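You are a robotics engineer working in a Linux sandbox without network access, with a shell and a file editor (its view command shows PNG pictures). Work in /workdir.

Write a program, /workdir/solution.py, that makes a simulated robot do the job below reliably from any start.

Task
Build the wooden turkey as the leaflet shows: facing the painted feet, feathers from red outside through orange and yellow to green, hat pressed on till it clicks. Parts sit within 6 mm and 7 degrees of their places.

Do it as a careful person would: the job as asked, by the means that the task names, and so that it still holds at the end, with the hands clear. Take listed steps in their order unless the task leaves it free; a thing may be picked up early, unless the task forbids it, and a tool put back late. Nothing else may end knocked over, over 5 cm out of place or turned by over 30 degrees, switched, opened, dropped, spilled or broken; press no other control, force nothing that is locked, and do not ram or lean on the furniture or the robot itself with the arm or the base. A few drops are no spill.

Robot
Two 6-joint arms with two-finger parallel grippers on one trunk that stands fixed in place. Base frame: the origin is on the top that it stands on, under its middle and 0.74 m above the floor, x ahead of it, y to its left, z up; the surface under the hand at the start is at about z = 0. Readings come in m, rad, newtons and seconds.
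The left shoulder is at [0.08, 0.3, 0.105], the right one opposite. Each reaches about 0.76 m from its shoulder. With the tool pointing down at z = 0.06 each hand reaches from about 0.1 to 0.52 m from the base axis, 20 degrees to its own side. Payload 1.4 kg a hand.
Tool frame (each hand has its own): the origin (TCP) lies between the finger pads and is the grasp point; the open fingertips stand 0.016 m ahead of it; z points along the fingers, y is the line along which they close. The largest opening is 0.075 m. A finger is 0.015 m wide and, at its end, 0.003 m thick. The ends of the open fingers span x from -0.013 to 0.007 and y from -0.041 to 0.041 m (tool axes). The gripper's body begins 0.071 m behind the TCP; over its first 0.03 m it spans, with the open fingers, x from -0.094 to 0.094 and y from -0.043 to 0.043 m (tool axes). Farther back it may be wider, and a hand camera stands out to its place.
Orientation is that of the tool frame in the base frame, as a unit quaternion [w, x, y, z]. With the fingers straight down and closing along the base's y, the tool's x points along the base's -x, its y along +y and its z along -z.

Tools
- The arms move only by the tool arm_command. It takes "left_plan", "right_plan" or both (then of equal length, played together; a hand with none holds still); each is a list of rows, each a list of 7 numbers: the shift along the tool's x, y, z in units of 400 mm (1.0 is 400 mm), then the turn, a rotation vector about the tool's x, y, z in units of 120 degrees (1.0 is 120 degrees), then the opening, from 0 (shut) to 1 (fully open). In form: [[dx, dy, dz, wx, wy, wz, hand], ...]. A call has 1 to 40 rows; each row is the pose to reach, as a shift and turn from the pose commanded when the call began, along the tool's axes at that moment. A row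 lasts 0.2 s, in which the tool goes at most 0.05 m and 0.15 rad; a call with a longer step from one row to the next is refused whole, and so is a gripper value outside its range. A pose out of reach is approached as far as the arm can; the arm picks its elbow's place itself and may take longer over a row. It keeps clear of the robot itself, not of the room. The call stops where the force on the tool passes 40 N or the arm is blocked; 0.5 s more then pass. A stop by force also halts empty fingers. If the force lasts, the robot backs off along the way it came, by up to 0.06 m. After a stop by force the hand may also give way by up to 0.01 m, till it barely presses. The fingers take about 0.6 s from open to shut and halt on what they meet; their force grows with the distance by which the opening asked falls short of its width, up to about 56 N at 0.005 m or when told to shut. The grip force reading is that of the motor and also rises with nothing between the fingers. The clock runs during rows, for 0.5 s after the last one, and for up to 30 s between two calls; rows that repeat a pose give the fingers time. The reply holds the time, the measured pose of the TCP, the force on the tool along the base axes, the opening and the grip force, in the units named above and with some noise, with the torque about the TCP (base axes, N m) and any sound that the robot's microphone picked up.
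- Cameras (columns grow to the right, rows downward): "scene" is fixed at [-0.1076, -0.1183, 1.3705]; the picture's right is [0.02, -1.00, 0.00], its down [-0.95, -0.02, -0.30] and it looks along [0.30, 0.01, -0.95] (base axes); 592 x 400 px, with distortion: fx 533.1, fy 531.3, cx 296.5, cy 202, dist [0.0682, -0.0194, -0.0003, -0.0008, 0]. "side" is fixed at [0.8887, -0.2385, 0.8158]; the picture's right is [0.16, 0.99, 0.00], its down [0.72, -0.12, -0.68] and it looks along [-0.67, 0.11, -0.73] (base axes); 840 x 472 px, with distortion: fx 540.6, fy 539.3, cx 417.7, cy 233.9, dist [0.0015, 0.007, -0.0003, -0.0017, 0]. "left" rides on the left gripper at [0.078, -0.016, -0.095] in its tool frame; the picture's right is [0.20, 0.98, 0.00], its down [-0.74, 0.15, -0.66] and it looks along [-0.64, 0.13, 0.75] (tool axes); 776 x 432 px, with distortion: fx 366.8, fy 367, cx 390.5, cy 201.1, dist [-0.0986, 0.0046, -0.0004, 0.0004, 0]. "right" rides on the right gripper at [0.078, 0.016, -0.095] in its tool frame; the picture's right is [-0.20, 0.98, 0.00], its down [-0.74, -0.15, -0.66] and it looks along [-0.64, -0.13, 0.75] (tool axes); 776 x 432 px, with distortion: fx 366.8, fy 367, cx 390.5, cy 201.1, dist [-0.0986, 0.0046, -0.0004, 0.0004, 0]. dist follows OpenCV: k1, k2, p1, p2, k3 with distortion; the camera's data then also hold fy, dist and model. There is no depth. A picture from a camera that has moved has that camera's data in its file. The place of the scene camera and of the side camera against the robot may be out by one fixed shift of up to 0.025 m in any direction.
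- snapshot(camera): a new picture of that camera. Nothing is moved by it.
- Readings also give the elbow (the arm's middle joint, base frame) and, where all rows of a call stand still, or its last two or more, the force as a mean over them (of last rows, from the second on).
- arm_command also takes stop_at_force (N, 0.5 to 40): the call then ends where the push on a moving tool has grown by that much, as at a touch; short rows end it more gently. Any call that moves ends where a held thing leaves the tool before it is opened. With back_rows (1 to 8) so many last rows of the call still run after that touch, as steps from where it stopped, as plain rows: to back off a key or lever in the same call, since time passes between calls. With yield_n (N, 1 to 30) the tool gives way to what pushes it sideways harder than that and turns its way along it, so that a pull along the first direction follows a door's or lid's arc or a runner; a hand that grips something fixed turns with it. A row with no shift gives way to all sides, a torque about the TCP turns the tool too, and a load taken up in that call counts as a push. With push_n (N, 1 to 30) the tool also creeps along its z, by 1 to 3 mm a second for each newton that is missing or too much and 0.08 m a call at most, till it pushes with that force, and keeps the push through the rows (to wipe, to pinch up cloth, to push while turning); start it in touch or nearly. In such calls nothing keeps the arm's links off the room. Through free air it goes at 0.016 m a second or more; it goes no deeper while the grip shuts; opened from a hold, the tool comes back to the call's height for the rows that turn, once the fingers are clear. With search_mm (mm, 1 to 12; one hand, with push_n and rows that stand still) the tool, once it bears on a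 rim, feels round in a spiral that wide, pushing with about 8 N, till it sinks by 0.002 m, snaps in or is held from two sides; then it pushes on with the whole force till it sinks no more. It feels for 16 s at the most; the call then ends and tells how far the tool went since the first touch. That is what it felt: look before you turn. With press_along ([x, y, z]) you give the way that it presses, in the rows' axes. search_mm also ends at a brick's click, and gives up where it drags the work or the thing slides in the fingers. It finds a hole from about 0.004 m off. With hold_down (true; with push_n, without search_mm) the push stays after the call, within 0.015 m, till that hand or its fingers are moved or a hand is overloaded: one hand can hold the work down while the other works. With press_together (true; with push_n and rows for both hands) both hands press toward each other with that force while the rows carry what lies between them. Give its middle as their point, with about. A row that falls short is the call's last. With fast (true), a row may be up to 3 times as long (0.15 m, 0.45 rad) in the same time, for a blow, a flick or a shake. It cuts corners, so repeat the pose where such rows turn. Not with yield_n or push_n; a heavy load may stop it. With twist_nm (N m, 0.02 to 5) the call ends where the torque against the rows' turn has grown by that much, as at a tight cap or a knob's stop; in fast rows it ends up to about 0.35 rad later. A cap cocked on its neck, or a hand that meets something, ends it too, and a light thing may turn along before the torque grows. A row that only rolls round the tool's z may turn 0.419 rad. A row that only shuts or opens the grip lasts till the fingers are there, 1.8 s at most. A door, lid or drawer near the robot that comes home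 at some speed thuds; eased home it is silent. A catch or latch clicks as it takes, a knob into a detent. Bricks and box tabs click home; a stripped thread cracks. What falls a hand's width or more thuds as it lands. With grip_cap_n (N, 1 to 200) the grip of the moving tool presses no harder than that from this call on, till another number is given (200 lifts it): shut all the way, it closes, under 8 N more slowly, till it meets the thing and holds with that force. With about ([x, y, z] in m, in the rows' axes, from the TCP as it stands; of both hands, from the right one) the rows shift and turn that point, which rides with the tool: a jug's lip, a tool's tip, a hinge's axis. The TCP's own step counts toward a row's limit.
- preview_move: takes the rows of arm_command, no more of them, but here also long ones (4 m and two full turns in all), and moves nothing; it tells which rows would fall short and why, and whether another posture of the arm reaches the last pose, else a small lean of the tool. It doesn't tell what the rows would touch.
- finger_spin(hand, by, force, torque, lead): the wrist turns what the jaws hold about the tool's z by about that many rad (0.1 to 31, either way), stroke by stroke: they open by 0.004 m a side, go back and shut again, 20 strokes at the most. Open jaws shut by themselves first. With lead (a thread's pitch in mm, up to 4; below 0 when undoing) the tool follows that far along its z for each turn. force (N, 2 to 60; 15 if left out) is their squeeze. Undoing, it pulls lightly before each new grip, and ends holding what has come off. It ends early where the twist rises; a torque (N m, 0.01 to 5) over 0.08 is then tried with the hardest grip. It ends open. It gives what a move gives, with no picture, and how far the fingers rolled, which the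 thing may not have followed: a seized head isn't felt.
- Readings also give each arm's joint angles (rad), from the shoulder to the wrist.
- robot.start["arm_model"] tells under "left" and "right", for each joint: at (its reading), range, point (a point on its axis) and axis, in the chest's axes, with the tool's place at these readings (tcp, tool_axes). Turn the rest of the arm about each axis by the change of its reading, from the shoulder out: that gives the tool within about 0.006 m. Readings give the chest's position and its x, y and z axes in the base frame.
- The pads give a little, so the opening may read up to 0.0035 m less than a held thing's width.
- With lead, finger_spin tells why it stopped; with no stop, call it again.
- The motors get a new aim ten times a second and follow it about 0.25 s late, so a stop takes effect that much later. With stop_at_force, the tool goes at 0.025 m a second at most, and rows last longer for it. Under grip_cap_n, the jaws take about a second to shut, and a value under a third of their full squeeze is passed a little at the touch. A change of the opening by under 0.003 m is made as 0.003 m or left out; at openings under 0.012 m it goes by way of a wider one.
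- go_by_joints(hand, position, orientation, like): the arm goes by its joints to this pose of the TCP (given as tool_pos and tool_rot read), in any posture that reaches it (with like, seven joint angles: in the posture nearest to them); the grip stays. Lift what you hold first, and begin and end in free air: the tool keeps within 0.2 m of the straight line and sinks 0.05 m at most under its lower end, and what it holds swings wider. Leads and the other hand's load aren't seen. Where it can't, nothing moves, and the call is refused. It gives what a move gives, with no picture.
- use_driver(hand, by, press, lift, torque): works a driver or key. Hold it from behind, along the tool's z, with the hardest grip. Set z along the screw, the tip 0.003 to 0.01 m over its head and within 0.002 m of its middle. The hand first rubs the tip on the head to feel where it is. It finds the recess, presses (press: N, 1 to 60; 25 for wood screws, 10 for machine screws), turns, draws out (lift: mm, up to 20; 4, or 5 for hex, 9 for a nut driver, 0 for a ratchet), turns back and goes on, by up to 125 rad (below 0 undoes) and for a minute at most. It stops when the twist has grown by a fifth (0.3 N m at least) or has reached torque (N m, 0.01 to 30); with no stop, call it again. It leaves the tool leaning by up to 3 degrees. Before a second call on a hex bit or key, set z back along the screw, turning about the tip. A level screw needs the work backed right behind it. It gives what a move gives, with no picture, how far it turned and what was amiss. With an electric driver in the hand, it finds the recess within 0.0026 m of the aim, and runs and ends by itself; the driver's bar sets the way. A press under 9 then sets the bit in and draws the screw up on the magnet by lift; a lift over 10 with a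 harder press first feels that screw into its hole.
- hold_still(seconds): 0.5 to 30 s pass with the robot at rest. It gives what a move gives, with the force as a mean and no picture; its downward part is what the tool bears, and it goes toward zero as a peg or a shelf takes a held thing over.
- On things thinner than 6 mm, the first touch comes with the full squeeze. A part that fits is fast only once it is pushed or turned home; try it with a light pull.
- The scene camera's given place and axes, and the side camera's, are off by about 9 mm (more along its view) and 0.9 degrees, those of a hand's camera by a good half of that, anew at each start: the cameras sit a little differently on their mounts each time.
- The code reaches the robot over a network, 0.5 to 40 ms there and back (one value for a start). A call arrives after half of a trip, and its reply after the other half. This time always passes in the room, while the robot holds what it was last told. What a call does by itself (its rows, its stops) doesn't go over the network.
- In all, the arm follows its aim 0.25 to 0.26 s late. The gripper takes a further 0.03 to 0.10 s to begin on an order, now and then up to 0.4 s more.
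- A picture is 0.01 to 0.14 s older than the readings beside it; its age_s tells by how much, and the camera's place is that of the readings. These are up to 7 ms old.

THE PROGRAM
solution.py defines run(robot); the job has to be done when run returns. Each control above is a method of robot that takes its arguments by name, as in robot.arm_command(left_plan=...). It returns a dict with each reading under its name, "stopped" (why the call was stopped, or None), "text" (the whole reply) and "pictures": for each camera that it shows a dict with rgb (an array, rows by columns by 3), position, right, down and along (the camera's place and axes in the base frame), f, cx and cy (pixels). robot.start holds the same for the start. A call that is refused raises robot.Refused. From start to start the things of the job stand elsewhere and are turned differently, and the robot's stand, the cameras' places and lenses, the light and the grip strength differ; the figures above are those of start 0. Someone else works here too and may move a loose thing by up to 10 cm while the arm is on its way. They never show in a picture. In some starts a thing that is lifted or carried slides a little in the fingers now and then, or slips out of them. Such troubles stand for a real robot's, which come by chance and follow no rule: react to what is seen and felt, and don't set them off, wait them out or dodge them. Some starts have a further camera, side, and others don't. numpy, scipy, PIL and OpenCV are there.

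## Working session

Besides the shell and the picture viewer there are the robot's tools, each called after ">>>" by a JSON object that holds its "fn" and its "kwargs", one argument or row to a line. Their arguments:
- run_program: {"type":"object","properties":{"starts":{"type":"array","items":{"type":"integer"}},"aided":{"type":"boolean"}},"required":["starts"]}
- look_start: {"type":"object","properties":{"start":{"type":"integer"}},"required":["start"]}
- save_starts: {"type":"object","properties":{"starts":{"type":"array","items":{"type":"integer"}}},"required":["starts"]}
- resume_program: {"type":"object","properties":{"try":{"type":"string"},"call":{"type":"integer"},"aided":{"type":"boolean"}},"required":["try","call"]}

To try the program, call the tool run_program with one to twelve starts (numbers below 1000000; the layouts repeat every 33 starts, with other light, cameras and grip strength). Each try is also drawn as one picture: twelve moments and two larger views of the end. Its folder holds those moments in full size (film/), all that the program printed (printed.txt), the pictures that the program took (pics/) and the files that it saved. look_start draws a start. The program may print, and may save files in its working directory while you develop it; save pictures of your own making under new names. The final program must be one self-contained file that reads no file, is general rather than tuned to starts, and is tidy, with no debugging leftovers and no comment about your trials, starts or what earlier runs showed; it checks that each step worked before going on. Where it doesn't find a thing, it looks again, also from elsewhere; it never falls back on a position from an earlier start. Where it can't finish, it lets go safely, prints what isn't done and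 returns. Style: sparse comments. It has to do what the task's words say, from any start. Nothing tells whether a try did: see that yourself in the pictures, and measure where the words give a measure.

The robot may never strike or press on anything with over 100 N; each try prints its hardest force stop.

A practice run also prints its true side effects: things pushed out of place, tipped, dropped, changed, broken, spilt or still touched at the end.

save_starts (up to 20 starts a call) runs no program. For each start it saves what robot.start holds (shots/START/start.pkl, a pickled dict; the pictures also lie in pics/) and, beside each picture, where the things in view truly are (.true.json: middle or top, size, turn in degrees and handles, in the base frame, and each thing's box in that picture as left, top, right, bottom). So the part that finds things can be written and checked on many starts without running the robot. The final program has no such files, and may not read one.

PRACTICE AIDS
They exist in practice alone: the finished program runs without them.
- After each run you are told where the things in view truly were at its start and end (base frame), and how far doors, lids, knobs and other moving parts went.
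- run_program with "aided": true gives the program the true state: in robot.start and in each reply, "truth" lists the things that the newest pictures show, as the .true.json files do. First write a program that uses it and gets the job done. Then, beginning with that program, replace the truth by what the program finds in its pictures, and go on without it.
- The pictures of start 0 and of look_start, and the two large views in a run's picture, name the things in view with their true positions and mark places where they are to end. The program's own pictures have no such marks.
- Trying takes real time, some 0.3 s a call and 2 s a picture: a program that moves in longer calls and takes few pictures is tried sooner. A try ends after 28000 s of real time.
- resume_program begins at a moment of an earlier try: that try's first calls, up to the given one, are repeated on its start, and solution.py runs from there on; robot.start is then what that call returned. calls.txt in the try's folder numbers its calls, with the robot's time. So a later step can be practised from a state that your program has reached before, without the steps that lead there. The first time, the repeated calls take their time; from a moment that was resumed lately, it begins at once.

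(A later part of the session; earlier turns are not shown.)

View /workdir/dev/a.png

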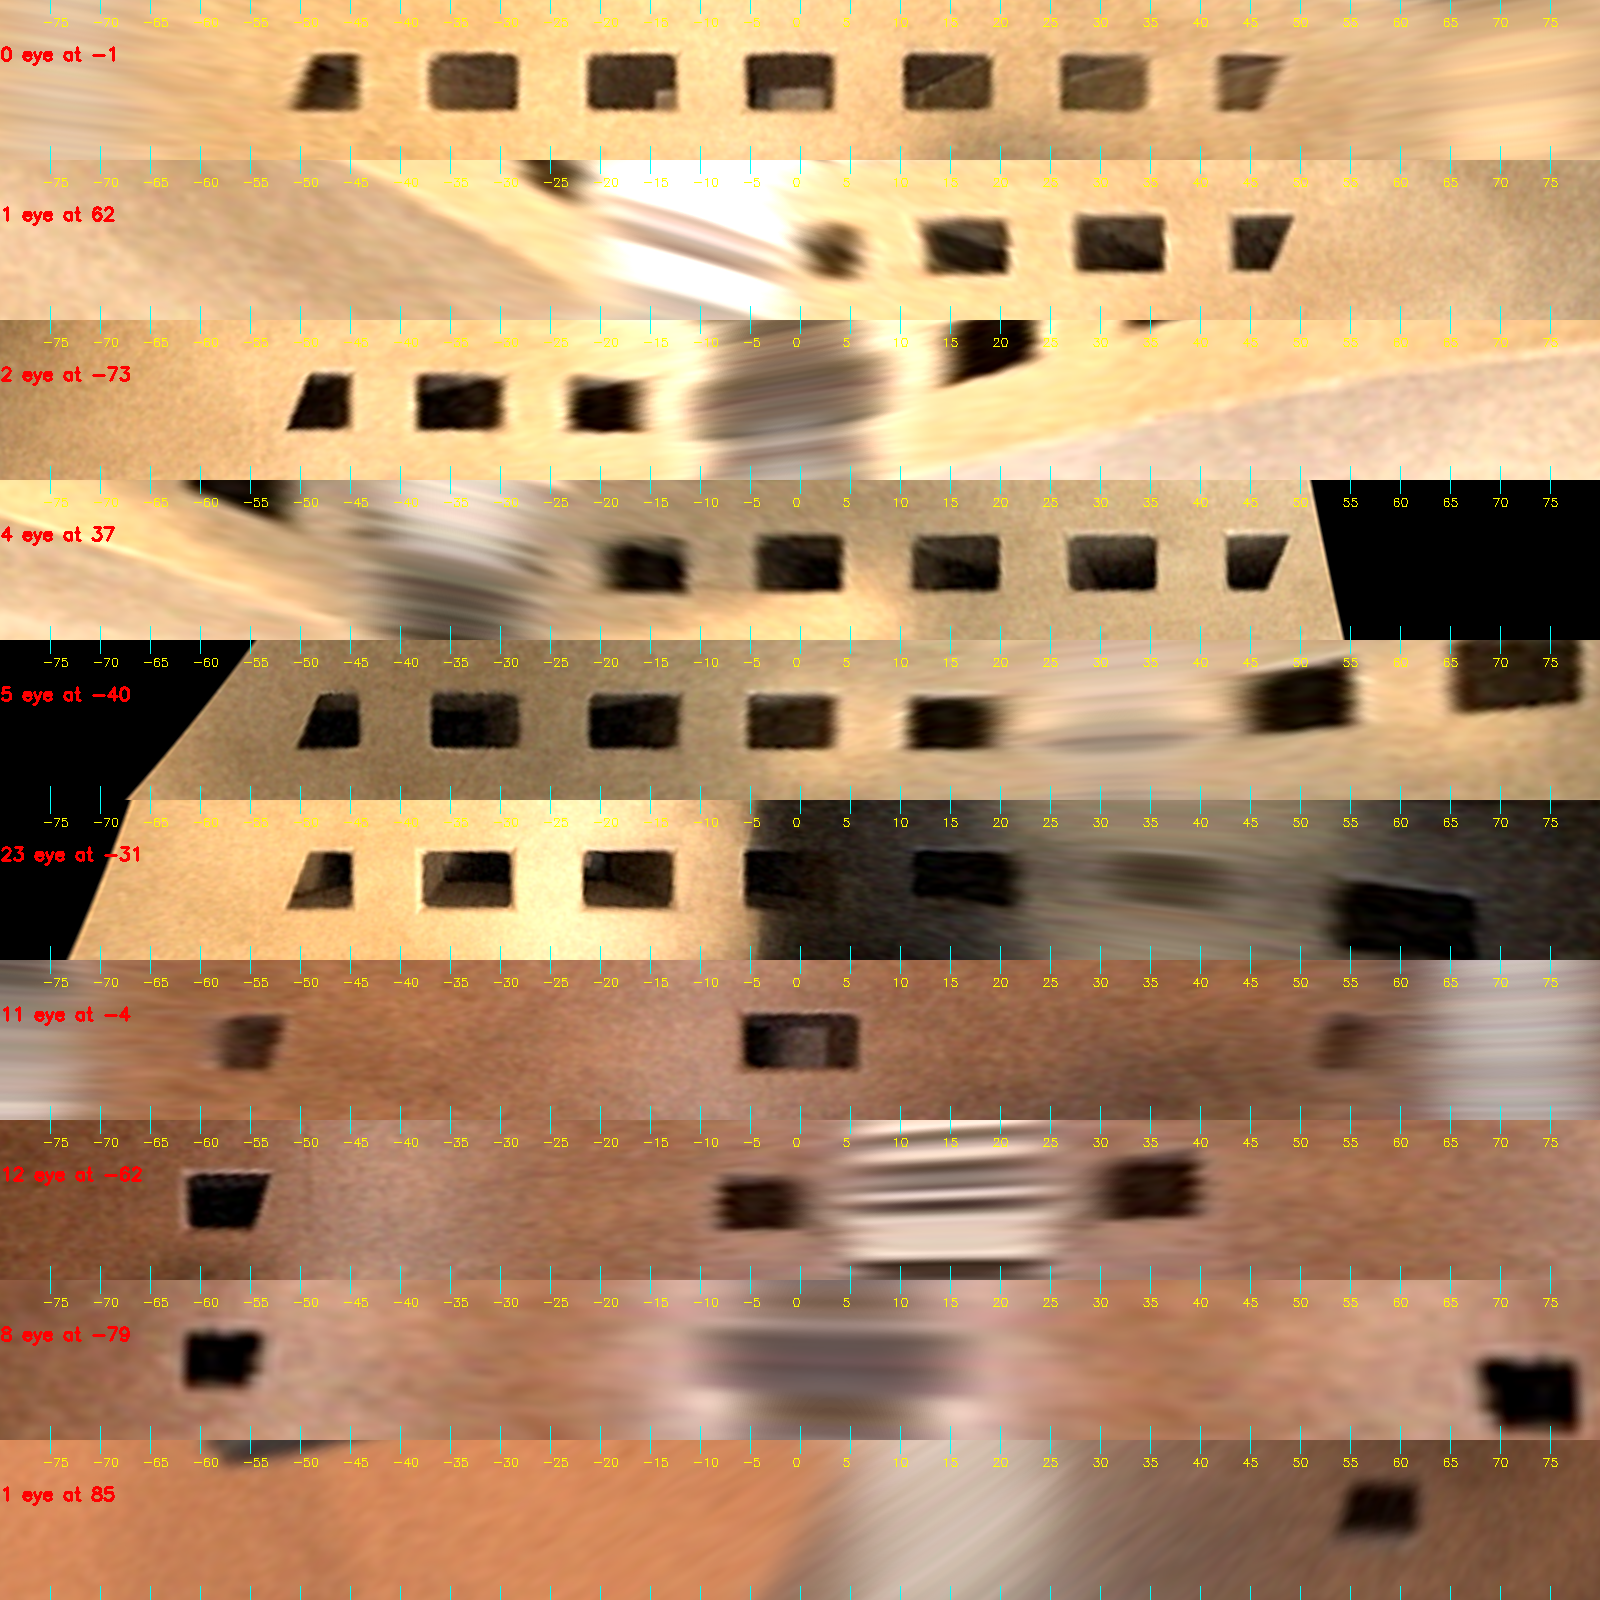

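```bash
cd /workdir; ls -la . src dev; wc -l src/*.py dev/*.py
```

```text
.:
total 40
drwxr-xr-x  8 agent agent 4096 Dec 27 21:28 .
drwxr-xr-x 22 root  root  4096 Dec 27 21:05 ..
drwxr-xr-x  3 agent agent 4096 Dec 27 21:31 dev
drwxr-xr-x  2 agent agent 4096 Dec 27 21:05 pics
drwxr-xr-x  8 agent agent 4096 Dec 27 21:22 runs
drwxr-xr-x 32 agent agent 4096 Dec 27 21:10 shots
-rw-r--r--  1 agent agent 1997 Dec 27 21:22 solution.py
drwxr-xr-x  3 agent agent 4096 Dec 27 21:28 src
drwxr-xr-x  3 agent agent 4096 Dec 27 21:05 start0

dev:
total 114232
drwxr-xr-x 3 agent agent    4096 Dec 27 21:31 .
drwxr-xr-x 8 agent agent    4096 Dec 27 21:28 ..
-rw-r--r-- 1 agent agent 4305347 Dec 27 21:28 005_start16.png
-rw-r--r-- 1 agent agent 3126917 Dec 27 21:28 005_start4.png
-rw-r--r-- 1 agent agent    3128 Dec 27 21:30 G.pkl
-rw-r--r-- 1 agent agent   17061 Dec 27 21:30 P.pkl
drwxr-xr-x 2 agent agent    4096 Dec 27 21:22 __pycache__
-rw-r--r-- 1 agent agent 2342011 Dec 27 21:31 a.png
-rw-r--r-- 1 agent agent 3866824 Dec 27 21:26 b.png
-rw-r--r-- 1 agent agent    5154 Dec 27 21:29 ba.py
-rw-r--r-- 1 agent agent 6020102 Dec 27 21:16 c.png
-rw-r--r-- 1 agent agent    6453 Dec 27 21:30 cams.pkl
-rw-r--r-- 1 agent agent 4388696 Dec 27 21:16 d.png
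-rw-r--r-- 1 agent agent    5513 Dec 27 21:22 ex.py
-rw-r--r-- 1 agent agent    3350 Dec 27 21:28 fit.py
-rw-r--r-- 1 agent agent     731 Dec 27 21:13 k0.py
-rw-r--r-- 1 agent agent 4212361 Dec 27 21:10 m0.png
-rw-r--r-- 1 agent agent 4211121 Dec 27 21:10 m1.png
-rw-r--r-- 1 agent agent 2088224 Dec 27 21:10 m2.png
-rw-r--r-- 1 agent agent     620 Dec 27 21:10 mont.py
-rw-r--r-- 1 agent agent 1558933 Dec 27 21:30 o_00516_0.png
-rw-r--r-- 1 agent agent 1713251 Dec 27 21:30 o_00516_1.png
-rw-r--r-- 1 agent agent 1608524 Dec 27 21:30 o_00516_10.png
-rw-r--r-- 1 agent agent 1526356 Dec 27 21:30 o_00516_11.png
-rw-r--r-- 1 agent agent 1635168 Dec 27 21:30 o_00516_12.png
-rw-r--r-- 1 agent agent 1670354 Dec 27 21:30 o_00516_13.png
-rw-r--r-- 1 agent agent 1568730 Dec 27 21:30 o_00516_14.png
-rw-r--r-- 1 agent agent 1679182 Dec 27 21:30 o_00516_15.png
-rw-r--r-- 1 agent agent 1583826 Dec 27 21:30 o_00516_16.png
-rw-r--r-- 1 agent agent 1406601 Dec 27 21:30 o_00516_17.png
-rw-r--r-- 1 agent agent 1519167 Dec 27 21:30 o_00516_18.png
-rw-r--r-- 1 agent agent 1672710 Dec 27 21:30 o_00516_19.png
-rw-r--r-- 1 agent agent 1614708 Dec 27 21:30 o_00516_2.png
-rw-r--r-- 1 agent agent 1599449 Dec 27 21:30 o_00516_20.png
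-rw-r--r-- 1 agent agent 1485032 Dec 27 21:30 o_00516_21.png
-rw-r--r-- 1 agent agent 1779310 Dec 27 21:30 o_00516_22.png
-rw-r--r-- 1 agent agent 1676748 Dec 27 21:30 o_00516_23.png
-rw-r--r-- 1 agent agent 1469899 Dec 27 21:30 o_00516_24.png
-rw-r--r-- 1 agent agent 1580981 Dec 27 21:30 o_00516_25.png
-rw-r--r-- 1 agent agent 1614675 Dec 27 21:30 o_00516_26.png
-rw-r--r-- 1 agent agent 1628558 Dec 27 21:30 o_00516_27.png
-rw-r--r-- 1 agent agent 1666473 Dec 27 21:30 o_00516_3.png
-rw-r--r-- 1 agent agent 1751610 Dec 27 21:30 o_00516_4.png
-rw-r--r-- 1 agent agent 1689755 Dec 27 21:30 o_00516_5.png
-rw-r--r-- 1 agent agent 1680486 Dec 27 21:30 o_00516_6.png
-rw-r--r-- 1 agent agent 1540408 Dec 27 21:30 o_00516_7.png
-rw-r--r-- 1 agent agent 1608613 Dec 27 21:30 o_00516_8.png
-rw-r--r-- 1 agent agent 1667617 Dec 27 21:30 o_00516_9.png
-rw-r--r-- 1 agent agent 1241110 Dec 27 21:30 o_0054_0.png
-rw-r--r-- 1 agent agent 1325945 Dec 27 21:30 o_0054_1.png
-rw-r--r-- 1 agent agent 1268009 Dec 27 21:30 o_0054_2.png
-rw-r--r-- 1 agent agent 1404825 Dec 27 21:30 o_0054_3.png
-rw-r--r-- 1 agent agent 1377686 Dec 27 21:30 o_0054_4.png
-rw-r--r-- 1 agent agent 1361096 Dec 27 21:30 o_0054_5.png
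-rw-r--r-- 1 agent agent 1286947 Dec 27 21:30 o_0054_6.png
-rw-r--r-- 1 agent agent 1364542 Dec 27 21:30 o_0054_7.png
-rw-r--r-- 1 agent agent 1486474 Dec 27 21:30 o_0054_8.png
-rw-r--r-- 1 agent agent 1338265 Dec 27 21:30 o_0054_9.png
-rw-r--r-- 1 agent agent 1599709 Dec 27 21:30 o_00716_11.png
-rw-r--r-- 1 agent agent 1604390 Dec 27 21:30 o_00716_12.png
-rw-r--r-- 1 agent agent 1654960 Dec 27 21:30 o_00716_13.png
-rw-r--r-- 1 agent agent 1662515 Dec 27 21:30 o_00716_14.png
-rw-r--r-- 1 agent agent 1413439 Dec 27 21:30 o_00716_15.png
-rw-r--r-- 1 agent agent 1460832 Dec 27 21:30 o_00716_17.png
-rw-r--r-- 1 agent agent 1771502 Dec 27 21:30 o_00716_19.png
-rw-r--r-- 1 agent agent 1511307 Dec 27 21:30 o_00716_20.png
-rw-r--r-- 1 agent agent 1497423 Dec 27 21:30 o_00716_21.png
-rw-r--r-- 1 agent agent 1494374 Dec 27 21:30 o_00716_22.png
-rw-r--r-- 1 agent agent 1591716 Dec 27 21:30 o_00716_23.png
-rw-r--r-- 1 agent agent 1630081 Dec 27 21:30 o_00716_5.png
-rw-r--r-- 1 agent agent 1568014 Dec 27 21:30 o_00716_6.png
-rw-r--r-- 1 agent agent 1528395 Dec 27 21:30 o_00716_7.png
-rw-r--r-- 1 agent agent 1544589 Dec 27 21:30 o_00716_9.png
-rw-r--r-- 1 agent agent    4319 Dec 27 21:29 pkit.py
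-rw-r--r-- 1 agent agent     732 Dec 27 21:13 t1.py
-rw-r--r-- 1 agent agent     631 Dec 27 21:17 t2.py
-rw-r--r-- 1 agent agent    1430 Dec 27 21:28 t3.py
-rw-r--r-- 1 agent agent     755 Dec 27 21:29 t4.py
-rw-r--r-- 1 agent agent    1219 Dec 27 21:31 t5.py
-rw-r--r-- 1 agent agent     793 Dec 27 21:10 tr.py

src:
total 48
drwxr-xr-x 3 agent agent  4096 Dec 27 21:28 .
drwxr-xr-x 8 agent agent  4096 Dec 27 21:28 ..
drwxr-xr-x 2 agent agent  4096 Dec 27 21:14 __pycache__
-rw-r--r-- 1 agent agent  4876 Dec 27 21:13 a_base.py
-rw-r--r-- 1 agent agent  5106 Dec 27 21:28 b_shapes.py
-rw-r--r-- 1 agent agent  1273 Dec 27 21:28 c_kit.py
-rw-r--r-- 1 agent agent 12754 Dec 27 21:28 d_vision.py
  155 src/a_base.py
  123 src/b_shapes.py
   21 src/c_kit.py
  241 src/d_vision.py
   85 dev/ba.py
   98 dev/ex.py
   57 dev/fit.py
   15 dev/k0.py
   11 dev/mont.py
   64 dev/pkit.py
   13 dev/t1.py
   11 dev/t2.py
   27 dev/t3.py
   11 dev/t4.py
   18 dev/t5.py
   15 dev/tr.py
  965 total
```

```bash
cd /workdir; cat src/a_base.py src/b_shapes.py
```

```text
import math

import cv2
import numpy as np
from scipy.spatial.transform import Rotation

X, Y, Z = np.eye(3)
HANDS = ("left", "right")
rad = math.radians


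# ---------------------------------------------------------------- rigid motions

def unit(v):
    v = np.asarray(v, float)
    return v / (np.linalg.norm(v, axis=-1, keepdims=True) + 1e-12)


def rot(w):
    return cv2.Rodrigues(np.asarray(w, float))[0]


def rotvec(R):
    return Rotation.from_matrix(R).as_rotvec()


def pose(p=(0, 0, 0), R=None):
    T = np.eye(4)
    T[:3, 3] = p
    if R is not None:
        T[:3, :3] = R
    return T


def turn(axis, angle):
    return pose(R=rot(np.asarray(axis) * angle))


def inv(T):
    out = np.zeros_like(T)
    Rt = np.swapaxes(T[..., :3, :3], -1, -2)
    out[..., :3, :3] = Rt
    out[..., :3, 3] = -(Rt @ T[..., :3, 3:])[..., 0]
    out[..., 3, 3] = 1
    return out


def apply(T, p):
    return np.asarray(p) @ T[:3, :3].T + T[:3, 3]


def step(v):
    """Pose from a shift and a rotation vector."""
    return pose(v[:3], rot(v[3:]))


def unstep(T):
    return np.concatenate([T[:3, 3], rotvec(T[:3, :3])])


def gap(A, B):
    """Distance and angle between two poses."""
    c = (np.trace(A[:3, :3].T @ B[:3, :3]) - 1) / 2
    return float(np.linalg.norm(A[:3, 3] - B[:3, 3])), math.acos(min(1.0, max(-1.0, c)))


def blend(A, B, s):
    d = rotvec(A[:3, :3].T @ B[:3, :3])
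    return pose(A[:3, 3] + s * (B[:3, 3] - A[:3, 3]), A[:3, :3] @ rot(d * s))


def shifted(T, d):
    out = T.copy()
    out[..., :3, 3] += d
    return out


def frame(p, z, y):
    """Pose at p with the given z axis and its y axis as near to y as can be."""
    z = unit(z)
    x = unit(np.cross(y, z))
    return pose(p, np.column_stack([x, np.cross(z, x), z]))


def skew(v):
    S = np.zeros(v.shape[:-1] + (3, 3))
    S[..., 0, 1], S[..., 0, 2], S[..., 1, 2] = -v[..., 2], v[..., 1], -v[..., 0]
    return S - np.swapaxes(S, -1, -2)


# ---------------------------------------------------------------- arm kinematics

FOOT = {"left": np.array([0.06, 0.3, 0.105]), "right": np.array([0.06, -0.3, 0.105])}
LINKS = np.array([[0, 0, 0], [0.02, 0, 0], [0, 0, 0.264], [-0.06, 0, 0.245], [0, 0, 0.074], [0, 0, 0]])
AXES = (2, 1, 1, 1, 0, 2)
TCP = np.array([0.044, 0, 0.1663])
FOREARM = math.hypot(0.06, 0.245)
CRANK = math.atan2(0.06, 0.245)
Q_LOW = np.array([-2.55, -1.535, 0.035, -1.535, -1.535, -2.059])
Q_HIGH = np.array([2.55, 2.059, 3.054, 1.535, 1.535, 2.059])
Q_SIGN = {"left": np.array([-1, 1, 1, 1, -1, -1]), "right": np.ones(6)}
Q_ZERO = np.array([0, 0, 0, 0, math.pi / 2, 0])
CAMERA_AT = {"left": np.array([0.078, -0.016, -0.095]), "right": np.array([0.078, 0.016, -0.095])}


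def joints_of(hand, reading):
    return (np.delete(np.asarray(reading, float), 2) - Q_ZERO) * Q_SIGN[hand]


def link_frames(hand, q):
    """Frames of the six links and the tool, for joint angles of shape (..., 6)."""
    q = np.asarray(q, float)
    out = np.zeros(q.shape[:-1] + (7, 4, 4))
    T = np.broadcast_to(pose(FOOT[hand]), q.shape[:-1] + (4, 4))
    for i, a in enumerate(AXES):
        L = np.zeros(q.shape[:-1] + (4, 4))
        b, c = (a + 1) % 3, (a + 2) % 3
        co, si = np.cos(q[..., i]), np.sin(q[..., i])
        L[..., a, a] = L[..., 3, 3] = 1
        L[..., b, b] = L[..., c, c] = co
        L[..., c, b], L[..., b, c] = si, -si
        L[..., :3, 3] = LINKS[i]
        T = T @ L
        out[..., i, :, :] = T
    out[..., 6, :, :] = T @ pose(TCP)
    return out


def forward(hand, q):
    return link_frames(hand, q)[..., 6, :, :]


def inverse(hand, T):
    """Joint angles for tool poses (..., 4, 4), and their room to the joints' ends (below 0: out of reach)."""
    R = T[..., :3, :3]
    w = T[..., :3, 3] - R @ TCP - FOOT[hand]
    q0 = np.arctan2(w[..., 1], w[..., 0])
    c, s = np.cos(q0), np.sin(q0)
    zr, zn = R[..., 0, 2] * c + R[..., 1, 2] * s, -R[..., 0, 2] * s + R[..., 1, 2] * c
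    pitch = np.arctan2(zr, R[..., 2, 2])
    pitch = np.where(pitch < -1.0, pitch + 2 * math.pi, pitch)
    q4 = -np.arcsin(np.clip(zn, -1, 1))
    across = np.stack([np.cos(pitch) * c, np.cos(pitch) * s, -np.sin(pitch)], -1)
    q5 = np.arctan2(-(R[..., :, 1] * across).sum(-1), (R[..., :, 0] * across).sum(-1))
    r = np.hypot(w[..., 0], w[..., 1]) - LINKS[1, 0] - LINKS[4, 2] * np.sin(pitch)
    h = w[..., 2] - LINKS[4, 2] * np.cos(pitch)
    upper = LINKS[2, 2]
    ce = (r * r + h * h - upper ** 2 - FOREARM ** 2) / (2 * upper * FOREARM)
    bend = np.arccos(np.clip(ce, -1, 1))
    q1 = np.arctan2(r, h) - np.arctan2(FOREARM * np.sin(bend), upper + FOREARM * np.cos(bend))
    q2 = bend + CRANK
    q = np.stack([q0, q1, q2, pitch - q1 - q2, q4, q5], -1)
    room = np.minimum(q - Q_LOW, Q_HIGH - q).min(-1)
    room = np.minimum(room, np.where(ce > 1, 1 - ce - 0.2, 0.5 * (bend - 0.4)))
    return q, np.minimum(room, 4 * (np.hypot(w[..., 0], w[..., 1]) - 0.06))
from a_base import *
from scipy.spatial import ConvexHull

# ---------------------------------------------------------------- shapes

PAINTS = ("grey", "black", "stand", "pine", "body", "head", "wing", "red", "orange", "yellow", "green")
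SHARP, SMOOTH, MARK = range(3)


class Solid:
    """A convex piece of a thing."""

    def __init__(self, points, paint):
        hull = ConvexHull(points)
        self.corners = np.asarray(points, float)[hull.vertices]
        _, first, face = np.unique(hull.equations.round(5) + 0.0, axis=0, return_index=True, return_inverse=True)
        self.normals, self.offsets = hull.equations[first, :3], hull.equations[first, 3]
        self.paint = PAINTS.index(paint)
        self.middle = (self.corners.min(0) + self.corners.max(0)) / 2
        self.radius = np.linalg.norm(self.corners - self.middle, axis=1).max()
        self.edges = []
        for i, (simplex, others) in enumerate(zip(hull.simplices, hull.neighbors)):
            for k, j in enumerate(others):
                if j > i and face[i] != face[j]:
                    a, b = hull.points[np.delete(simplex, k)]
                    self.edges.append((a, b, face[i], face[j]))

    def across(self, face, a, b):
        """The way from the edge a-b over the given face to its far side."""
        on = self.corners[np.abs(self.corners @ self.normals[face] + self.offsets[face]) < 2e-5]
        side = np.cross(self.normals[face], unit(b - a))
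        reach = (on - a) @ side
        return side * reach[np.abs(reach).argmax()]


class Shape:
    """Convex solids with sample points on the edges that a camera can see."""

    def __init__(self):
        self.solids, self.rows = [], []

    def edge(self, a, b, n1, n2, w1, w2, kind, paint, tone=0):
        length = np.linalg.norm(b - a)
        count = max(1, round(length / 0.001))
        for s in (np.arange(count) + 0.5) / count:
            self.rows.append(np.concatenate([a + s * (b - a), (b - a) / count, n1, n2, w1, w2, [kind, paint, tone]]))

    def add(self, points, paint, seen=True):
        solid = Solid(np.asarray(points, float) / 1000, paint)
        self.solids.append(solid)
        for a, b, f1, f2 in solid.edges if seen else ():
            n1, n2 = solid.normals[f1], solid.normals[f2]
            self.edge(a, b, n1, n2, solid.across(f1, a, b), solid.across(f2, a, b),
                      SHARP if n1 @ n2 < 0.5 else SMOOTH, solid.paint)
        return self

    def mark(self, T, outline, paint, tone, width=None):
        """A darker (tone -1) or lighter (+1) patch in the x-y plane of T."""
        points = apply(T, np.column_stack([np.asarray(outline) / 1000, np.zeros(len(outline))]))
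        for a, b in zip(points, np.roll(points, -1, 0)):
            side = np.cross(T[:3, 2], unit(b - a))
            reach = (points - a) @ side
            reach = reach[np.abs(reach).argmax()]
            inward = side * (reach if width is None else math.copysign(width / 1000, reach))
            self.edge(a, b, T[:3, 2], T[:3, 2], inward, inward, MARK, PAINTS.index(paint), tone)
        return self

    def done(self):
        rows = np.array(self.rows).reshape(-1, 21)
        self.points, self.tangent, self.n1, self.n2, self.w1, self.w2 = np.split(rows[:, :18], 6, axis=1)
        self.kind, self.paint, self.tone = rows[:, 18:].astype(int).T
        self.rank = np.arange(len(rows)) * 0.6180339887 % 1
        self.corners = np.concatenate([s.corners for s in self.solids])
        self.middle = (self.corners.min(0) + self.corners.max(0)) / 2
        self.half = (self.corners.max(0) - self.corners.min(0)) / 2
        del self.rows
        return self


def box(x, y, z):
    return [(a, b, c) for a in x for b in y for c in z]


def plate(outline, thickness):
    return [(x, y, z) for x, z in outline for y in (-thickness / 2, thickness / 2)]


def mirrored(half):
    return list(half) + [(-x, z) for x, z in half[::-1] if x]


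def arc(radius, height, start, end, count):
    return [(radius * math.sin(a), height + radius * math.cos(a)) for a in np.radians(np.linspace(start, end, count))]


def drum(*rings, count=32):
    turns = np.linspace(0, 2 * math.pi, count, endpoint=False)
    return [(r * math.cos(a), r * math.sin(a), z) for r, z in rings for a in turns]


def tenon(width, depth, length, chamfer):
    w, d = width / 2, depth / 2
    return box((-w, w), (-d, d), (0, chamfer - length)) + box((chamfer - w, w - chamfer), (chamfer - d, d - chamfer), [-length])


def oblong(width, depth):
    return mirrored([(width / 2, -depth / 2), (width / 2, depth / 2)])


def stroke(a, b, width_a, width_b):
    a, b = np.array(a, float), np.array(b, float)
    n = unit([a[1] - b[1], b[0] - a[0]]) / 2
    return [a + n * width_a, b + n * width_b, b - n * width_b, a - n * width_a]


def at(x, y, z, lean=0):
    """A frame at a place in mm, leaning by so many degrees toward +x."""
    return pose(np.array([x, y, z]) / 1000, rot(Y * rad(lean)))


def face(y):
    """The frame of a plate's face: its x and y are the plate's x and z."""
    return pose([0, y / 1000, 0], np.column_stack([X, Z, Y * np.sign(y)]))
```

```bash
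cd /workdir; cat src/d_vision.py
```

```text
from b_shapes import *

# ---------------------------------------------------------------- pictures

# Per paint: log(R/G), log(G/B) against the table's grey, spread along and across that colour, log brightness, its spread.
COLOURS = np.array([
    [0.00, 0.00, 0.09, 0.04, -0.1, 0.6],
    [-0.04, -0.08, 0.09, 0.06, -1.0, 0.35],
    [0.27, 0.10, 0.10, 0.05, -0.5, 0.5],
    [0.18, 0.45, 0.11, 0.05, 0.0, 0.5],
    [0.45, 0.33, 0.13, 0.07, -0.5, 0.5],
    [0.42, 0.50, 0.13, 0.07, -0.1, 0.5],
    [0.00, 0.12, 0.08, 0.04, 0.2, 0.4],
    [0.95, -0.12, 0.25, 0.12, -0.5, 0.5],
    [0.58, 0.75, 0.20, 0.09, -0.1, 0.5],
    [0.10, 1.00, 0.25, 0.08, -0.1, 0.5],
    [-0.30, 0.42, 0.12, 0.10, -0.4, 0.5]])
LIGHT = len(PAINTS)


def colour_table():
    u, v, light = np.meshgrid(np.linspace(-0.8, 1.8, 105), np.linspace(-0.6, 2.0, 105), np.linspace(-2, 1, 16), indexing="ij")
    odds = []
    for cu, cv, along, across, level, spread in COLOURS:
        d = unit([cu, cv]) if math.hypot(cu, cv) > 0.15 else unit([0.6, 0.8])
        a, b = (u - cu) * d[0] + (v - cv) * d[1], (v - cv) * d[0] - (u - cu) * d[1]
        odds.append((1 + ((a / along) ** 2 + (b / across) ** 2 + ((light - level) / spread) ** 2) / 6) ** -4.5)
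    odds = np.array(odds).reshape(len(COLOURS), -1)
    return (odds / (0.35 * odds.sum(0) + 0.65 * odds.max(0) + 0.002)).astype(np.float32)


COLOUR_TABLE = colour_table()


class View:
    """One picture, with its lens and maps of how well each pixel fits each paint."""

    def __init__(self, name, picture, balance):
        self.name = name
        self.rgb = picture["rgb"].astype(np.float32)
        self.height, self.width = self.rgb.shape[:2]
        self.f = np.array([picture["f"], picture.get("fy", picture["f"])])
        self.centre = np.array([picture["cx"], picture["cy"]])
        self.dist = np.asarray(picture.get("dist", np.zeros(5)), float)
        axes = np.column_stack([picture["right"], picture["down"], picture["along"]])
        self.given = pose(picture["position"], Rotation.from_matrix(axes).as_matrix())
        log = np.log(cv2.GaussianBlur(self.rgb, (0, 0), 0.7) + 10)
        u, v, light = log[..., 0] - log[..., 1], log[..., 1] - log[..., 2], log.mean(-1)
        plain = ((np.hypot(u - 0.05, v - 0.05) < 0.17) & (light > 4.3))[::4, ::4]
        if plain.sum() > 200:
            balance += plain.mean() * np.array([np.median(m[::4, ::4][plain]) for m in (u, v, light)] + [1])
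        u0, v0, light0 = balance[:3] / balance[3]
        cells = [np.clip(np.rint((m - low) / size), 0, top).astype(np.int32)
                 for m, low, size, top in ((u, u0 - 0.8, 0.025, 104), (v, v0 - 0.6, 0.025, 104), (light, light0 - 2, 0.2, 15))]
        self.cell = (cells[0] * 105 + cells[1]) * 16 + cells[2]
        self.light = light
        self.cache = {}

    def layer(self, index, blur=0):
        if (index, blur) not in self.cache:
            if blur:
                self.cache[index, blur] = cv2.GaussianBlur(self.layer(index), (0, 0), blur)
            else:
                self.cache[index, blur] = self.light * 2.5 if index == LIGHT else COLOUR_TABLE[index][self.cell]
        return self.cache[index, blur]

    def bend(self, xy):
        k1, k2, p1, p2, k3 = self.dist
        x, y = xy[..., 0], xy[..., 1]
        r2 = np.minimum(x * x + y * y, 2.5)
        g = 1 + r2 * (k1 + r2 * (k2 + r2 * k3))
        return np.stack([x * g + 2 * p1 * x * y + p2 * (r2 + 2 * x * x), y * g + 2 * p2 * x * y + p1 * (r2 + 2 * y * y)], -1)

    def pixel(self, points):
        return self.bend(points[..., :2] / np.maximum(points[..., 2:], 1e-3)) * self.f + self.centre

    def ray(self, pixels):
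        goal = (np.asarray(pixels, float) - self.centre) / self.f
        xy = goal.copy()
        for _ in range(14):
            xy += goal - self.bend(xy)
        return np.concatenate([xy, np.ones(xy.shape[:-1] + (1,))], -1)

    def inside(self, pixels, border=3):
        return ((pixels >= border) & (pixels <= [self.width - 1 - border, self.height - 1 - border])).all(-1)

    @staticmethod
    def read(image, pixels):
        flat = pixels.reshape(len(pixels), -1, 2).astype(np.float32)
        out = cv2.remap(image, flat, None, cv2.INTER_LINEAR, borderMode=cv2.BORDER_REPLICATE)
        return out.reshape(pixels.shape[:-1] + image.shape[2:])


def cast(rays, scene):
    """For rays from the camera (z = 1): depth and paint of the first solid hit. scene lists (shape, pose in the camera)."""
    depth, paint = np.full(len(rays), np.inf), np.full(len(rays), -1)
    dirs = unit(rays)
    for shape, T in scene:
        for solid in shape.solids:
            c = T[:3, :3] @ solid.middle + T[:3, 3]
            near = np.flatnonzero(c @ c - np.maximum(dirs @ c, 0) ** 2 < solid.radius ** 2)
            if not len(near):
                continue
            normals = solid.normals @ T[:3, :3].T
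            slope = rays[near] @ normals.T
            t = (normals @ T[:3, 3] - solid.offsets) / np.where(np.abs(slope) < 1e-9, 1e-9, slope)
            enter = np.where(slope < 0, t, -np.inf).max(1)
            hit = (enter < np.where(slope >= 0, t, np.inf).min(1)) & (enter > 0) & (enter < depth[near])
            depth[near[hit]], paint[near[hit]] = enter[hit], solid.paint
    return depth, paint


class Outline:
    """The edge samples of one shape that a view should show."""

    def __init__(self, view, shape, T, scene, spacing=4.0, margin=0):
        self.view, self.shape = view, shape
        eye = inv(T)[:3, 3]
        sight = unit(eye - shape.points)
        front1, front2 = (shape.n1 * sight).sum(1), (shape.n2 * sight).sum(1)
        rim = (front1 > 0) != (front2 > 0)
        P = apply(T, shape.points)
        px = view.pixel(P)
        along = view.pixel(P + shape.tangent @ T[:3, :3].T) - px
        keep = rim | ((front1 > 0) & (shape.kind == SHARP)) | ((front1 > 0.2) & (shape.kind == MARK))
        keep &= (P[:, 2] > 0.02) & view.inside(px, 3 - margin) & (shape.rank * spacing < np.linalg.norm(along, axis=1))
        i = np.flatnonzero(keep)
        P, px, rim, kind = P[i], px[i], rim[i], shape.kind[i]
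        normal = unit(along[i][:, ::-1] * [1, -1])
        w1, w2 = (((view.pixel(P + w[i] @ T[:3, :3].T) - px) * normal).sum(1) for w in (shape.w1, shape.w2))
        normal *= np.where(np.where(front1[i] > front2[i], w1, w2) > 0, -1, 1)[:, None]
        wide = np.minimum(np.abs(w1), np.abs(w2))
        keep = rim | (wide > np.where(kind == MARK, 2.0, 3.5))
        slack = 0.0015 + 4 * P[:, 2] / view.f[0]
        own = cast(P / P[:, 2:], scene)[0]
        depth, behind = cast(view.ray(np.concatenate([px + 2.5 * normal, px - 2.5 * normal])), scene)
        outer, inner = depth.reshape(2, -1)
        keep &= (own > P[:, 2] - 0.0006) & (outer > P[:, 2] - 2 * slack) & (inner > P[:, 2] - 3 * slack)
        same = behind[:len(i)] == shape.paint[i]
        keep &= ~(same & (kind != MARK) & (np.abs(outer - P[:, 2]) < slack) & (rim | (wide < 5)))
        i = i[keep]
        self.index, self.points, self.tangent = i, shape.points[i], unit(shape.tangent[i])
        self.normal, self.wide = normal[keep], np.where(kind == MARK, wide, 99)[keep]
        self.vague = (kind != MARK)[keep] & (same | ~rim)[keep]
        self.layer = np.where(self.vague | (kind[keep] == MARK), LIGHT, shape.paint[i])
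        self.sign = np.where(kind[keep] == MARK, shape.tone[i], 1)
        self.weight = np.where(self.vague, 0.3, 1.0)

    def __len__(self):
        return len(self.index)

    def pixels(self, T):
        return self.view.pixel(apply(T, self.points))

    def contrast(self, pixels, reach, blur=0, rows=slice(None)):
        """How much each sample's two sides differ as they should, for pixels of shape (samples, ..., 2)."""
        out = np.zeros(pixels.shape[:-1], np.float32)
        layers, lift = self.layer[rows], (-1,) + (1,) * (pixels.ndim - 2)
        offset = (self.normal[rows] * reach).reshape(lift + (2,))
        for layer in np.unique(layers):
            k = layers == layer
            image = self.view.layer(layer, blur)
            out[k] = self.view.read(image, pixels[k] - offset[k]) - self.view.read(image, pixels[k] + offset[k])
        out = np.where(self.vague[rows].reshape(lift), np.abs(out), out * self.sign[rows].reshape(lift))
        return np.clip(out, -0.5, 1) * self.view.inside(pixels, 1)

    def measure(self, T, spread):
        """Find each sample's edge along its normal. Keeps the rays of what was found, and a weight for each."""
        view = self.view
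        reach = int(2 * spread + 3)
        steps = np.arange(-reach, reach + 0.1, 0.5)
        px = self.pixels(T)
        line = px[:, None] + steps[:, None] * self.normal[:, None]
        side = (self.normal[:, ::-1] * [1, -1])[:, None]
        rgb = sum(view.read(view.rgb, line + s * side) for s in (-2, -1, 0, 1, 2)) / 5
        rgb = cv2.blur(rgb, (2, 1), anchor=(0, 0))
        slope = rgb[:, 2:-1] - rgb[:, :-3]
        mean = cv2.blur(rgb, (13, 1))[:, 1:-2]
        shade = (slope * unit(mean)).sum(-1)
        strength = np.sqrt(np.maximum(3 * (slope ** 2).sum(-1) - 2.5 * shade ** 2, 0))
        steps, line = steps[1:-2] + 0.25, line[:, 1:-2] + 0.25 * self.normal[:, None]
        peak = np.zeros(strength.shape, bool)
        peak[:, 1:-1] = (strength[:, 1:-1] >= strength[:, :-2]) & (strength[:, 1:-1] > strength[:, 2:])
        crisp = np.minimum(strength / (0.1 * mean.mean(-1) + 3), 1.5)
        quality = peak * crisp * np.clip(0.1 + 1.5 * self.contrast(line, 1.8), 0, 1)
        best = np.clip((quality * np.exp(-0.5 * (steps / spread) ** 2)).argmax(1), 1, len(steps) - 2)
        k = np.arange(len(best))
        a, b, c = (strength[k, best + d] for d in (-1, 0, 1))
        shift = steps[best] + 0.5 * np.clip((a - c) / (2 * (a - 2 * b + c) - 1e-6), -0.5, 0.5)
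        self.found = view.ray(px + shift[:, None] * self.normal)
        self.quality = np.clip((quality[k, best] - 0.1) * 2, 0, 1) * view.inside(px)

    def residuals(self, T):
        """Distances in pixels from the found edges, and their derivatives by a step of T in the shape's own axes."""
        P, R = apply(T, self.points), T[:3, :3]
        plane = np.cross(P, self.tangent @ R.T)
        plane /= np.linalg.norm(plane[:, :2], axis=1, keepdims=True) + 1e-12
        plane *= np.sign((plane[:, :2] * self.normal).sum(1))[:, None] * self.view.f[0]
        pull = plane @ R / P[:, 2:]
        return (plane * self.found).sum(1), np.hstack([pull, np.cross(self.points, pull)])

    def motion(self, T):
        """Derivatives of the samples' pixels by a step of T, shape (samples, 2, 6)."""
        base = self.pixels(T)
        return np.stack([(self.pixels(T @ step(d)) - base) / 1e-5 for d in np.eye(6) * 1e-5], -1)

    def support(self, T):
        """The share of the samples that lie on an edge of the right kind."""
        self.measure(T, 1.2)
        near = (np.abs(self.residuals(T)[0]) < 1.2) & (self.quality > 0.2)
        return float((near * self.weight).sum() / (self.weight.sum() + 1e-9))


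def search(outlines, poses, modes, rng, width=1.0):
    """Best fit of outlines whose poses vary together: modes[k] turns a standard normal vector into a step of poses[k]."""
    total = sum(len(o) for o in outlines)
    rows = [np.flatnonzero(rng.random(len(o)) < max(260 / total, 30 / len(o))) for o in outlines]
    base = [o.pixels(T)[r] for o, T, r in zip(outlines, poses, rows)]
    flow = [o.motion(T)[r] @ m for o, T, r, m in zip(outlines, poses, rows, modes)]
    across = np.concatenate([(f * o.normal[r][:, :, None]).sum(1) for o, r, f in zip(outlines, rows, flow)])
    _, sizes, axes = np.linalg.svd(across / math.sqrt(len(across)), full_matrices=False)
    count = min(int((sizes * width > 0.7).sum()), 8)
    if count == 0:
        return np.zeros(across.shape[1])
    sizes, axes = sizes[:count], axes[:count]
    flow = [(f @ axes.T).astype(np.float32) for f in flow]
    weight = sum(o.weight[r].sum() for o, r in zip(outlines, rows))
    crowd = rng.normal(size=(700, count)) * 1.3 * width
    crowd[0] = 0
    for reach in (12, 8, 5, 3.5, 2.5, 1.8, 1.8):
        if reach > max(2.0, sizes[0] * width):
            continue
        score = -0.004 * (crowd ** 2).sum(1) / width ** 2
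        for o, r, b, f in zip(outlines, rows, base, flow):
            if len(r):
                px = b[:, None] + np.swapaxes(f @ crowd.T.astype(np.float32), 1, 2)
                score += o.weight[r] @ o.contrast(px, reach, round(reach / 2) if reach > 2 else 0, r) / weight
        best = crowd[np.argsort(-score)[:24]]
        jitter = np.minimum(0.6 * reach / sizes, 0.7 * width) * rng.uniform(0.2, 1.2, (480, 1))
        crowd = np.concatenate([best, best[rng.integers(0, 24, 480) ** 2 // 24] + rng.normal(size=(480, count)) * jitter])
    return crowd[0] @ axes
```

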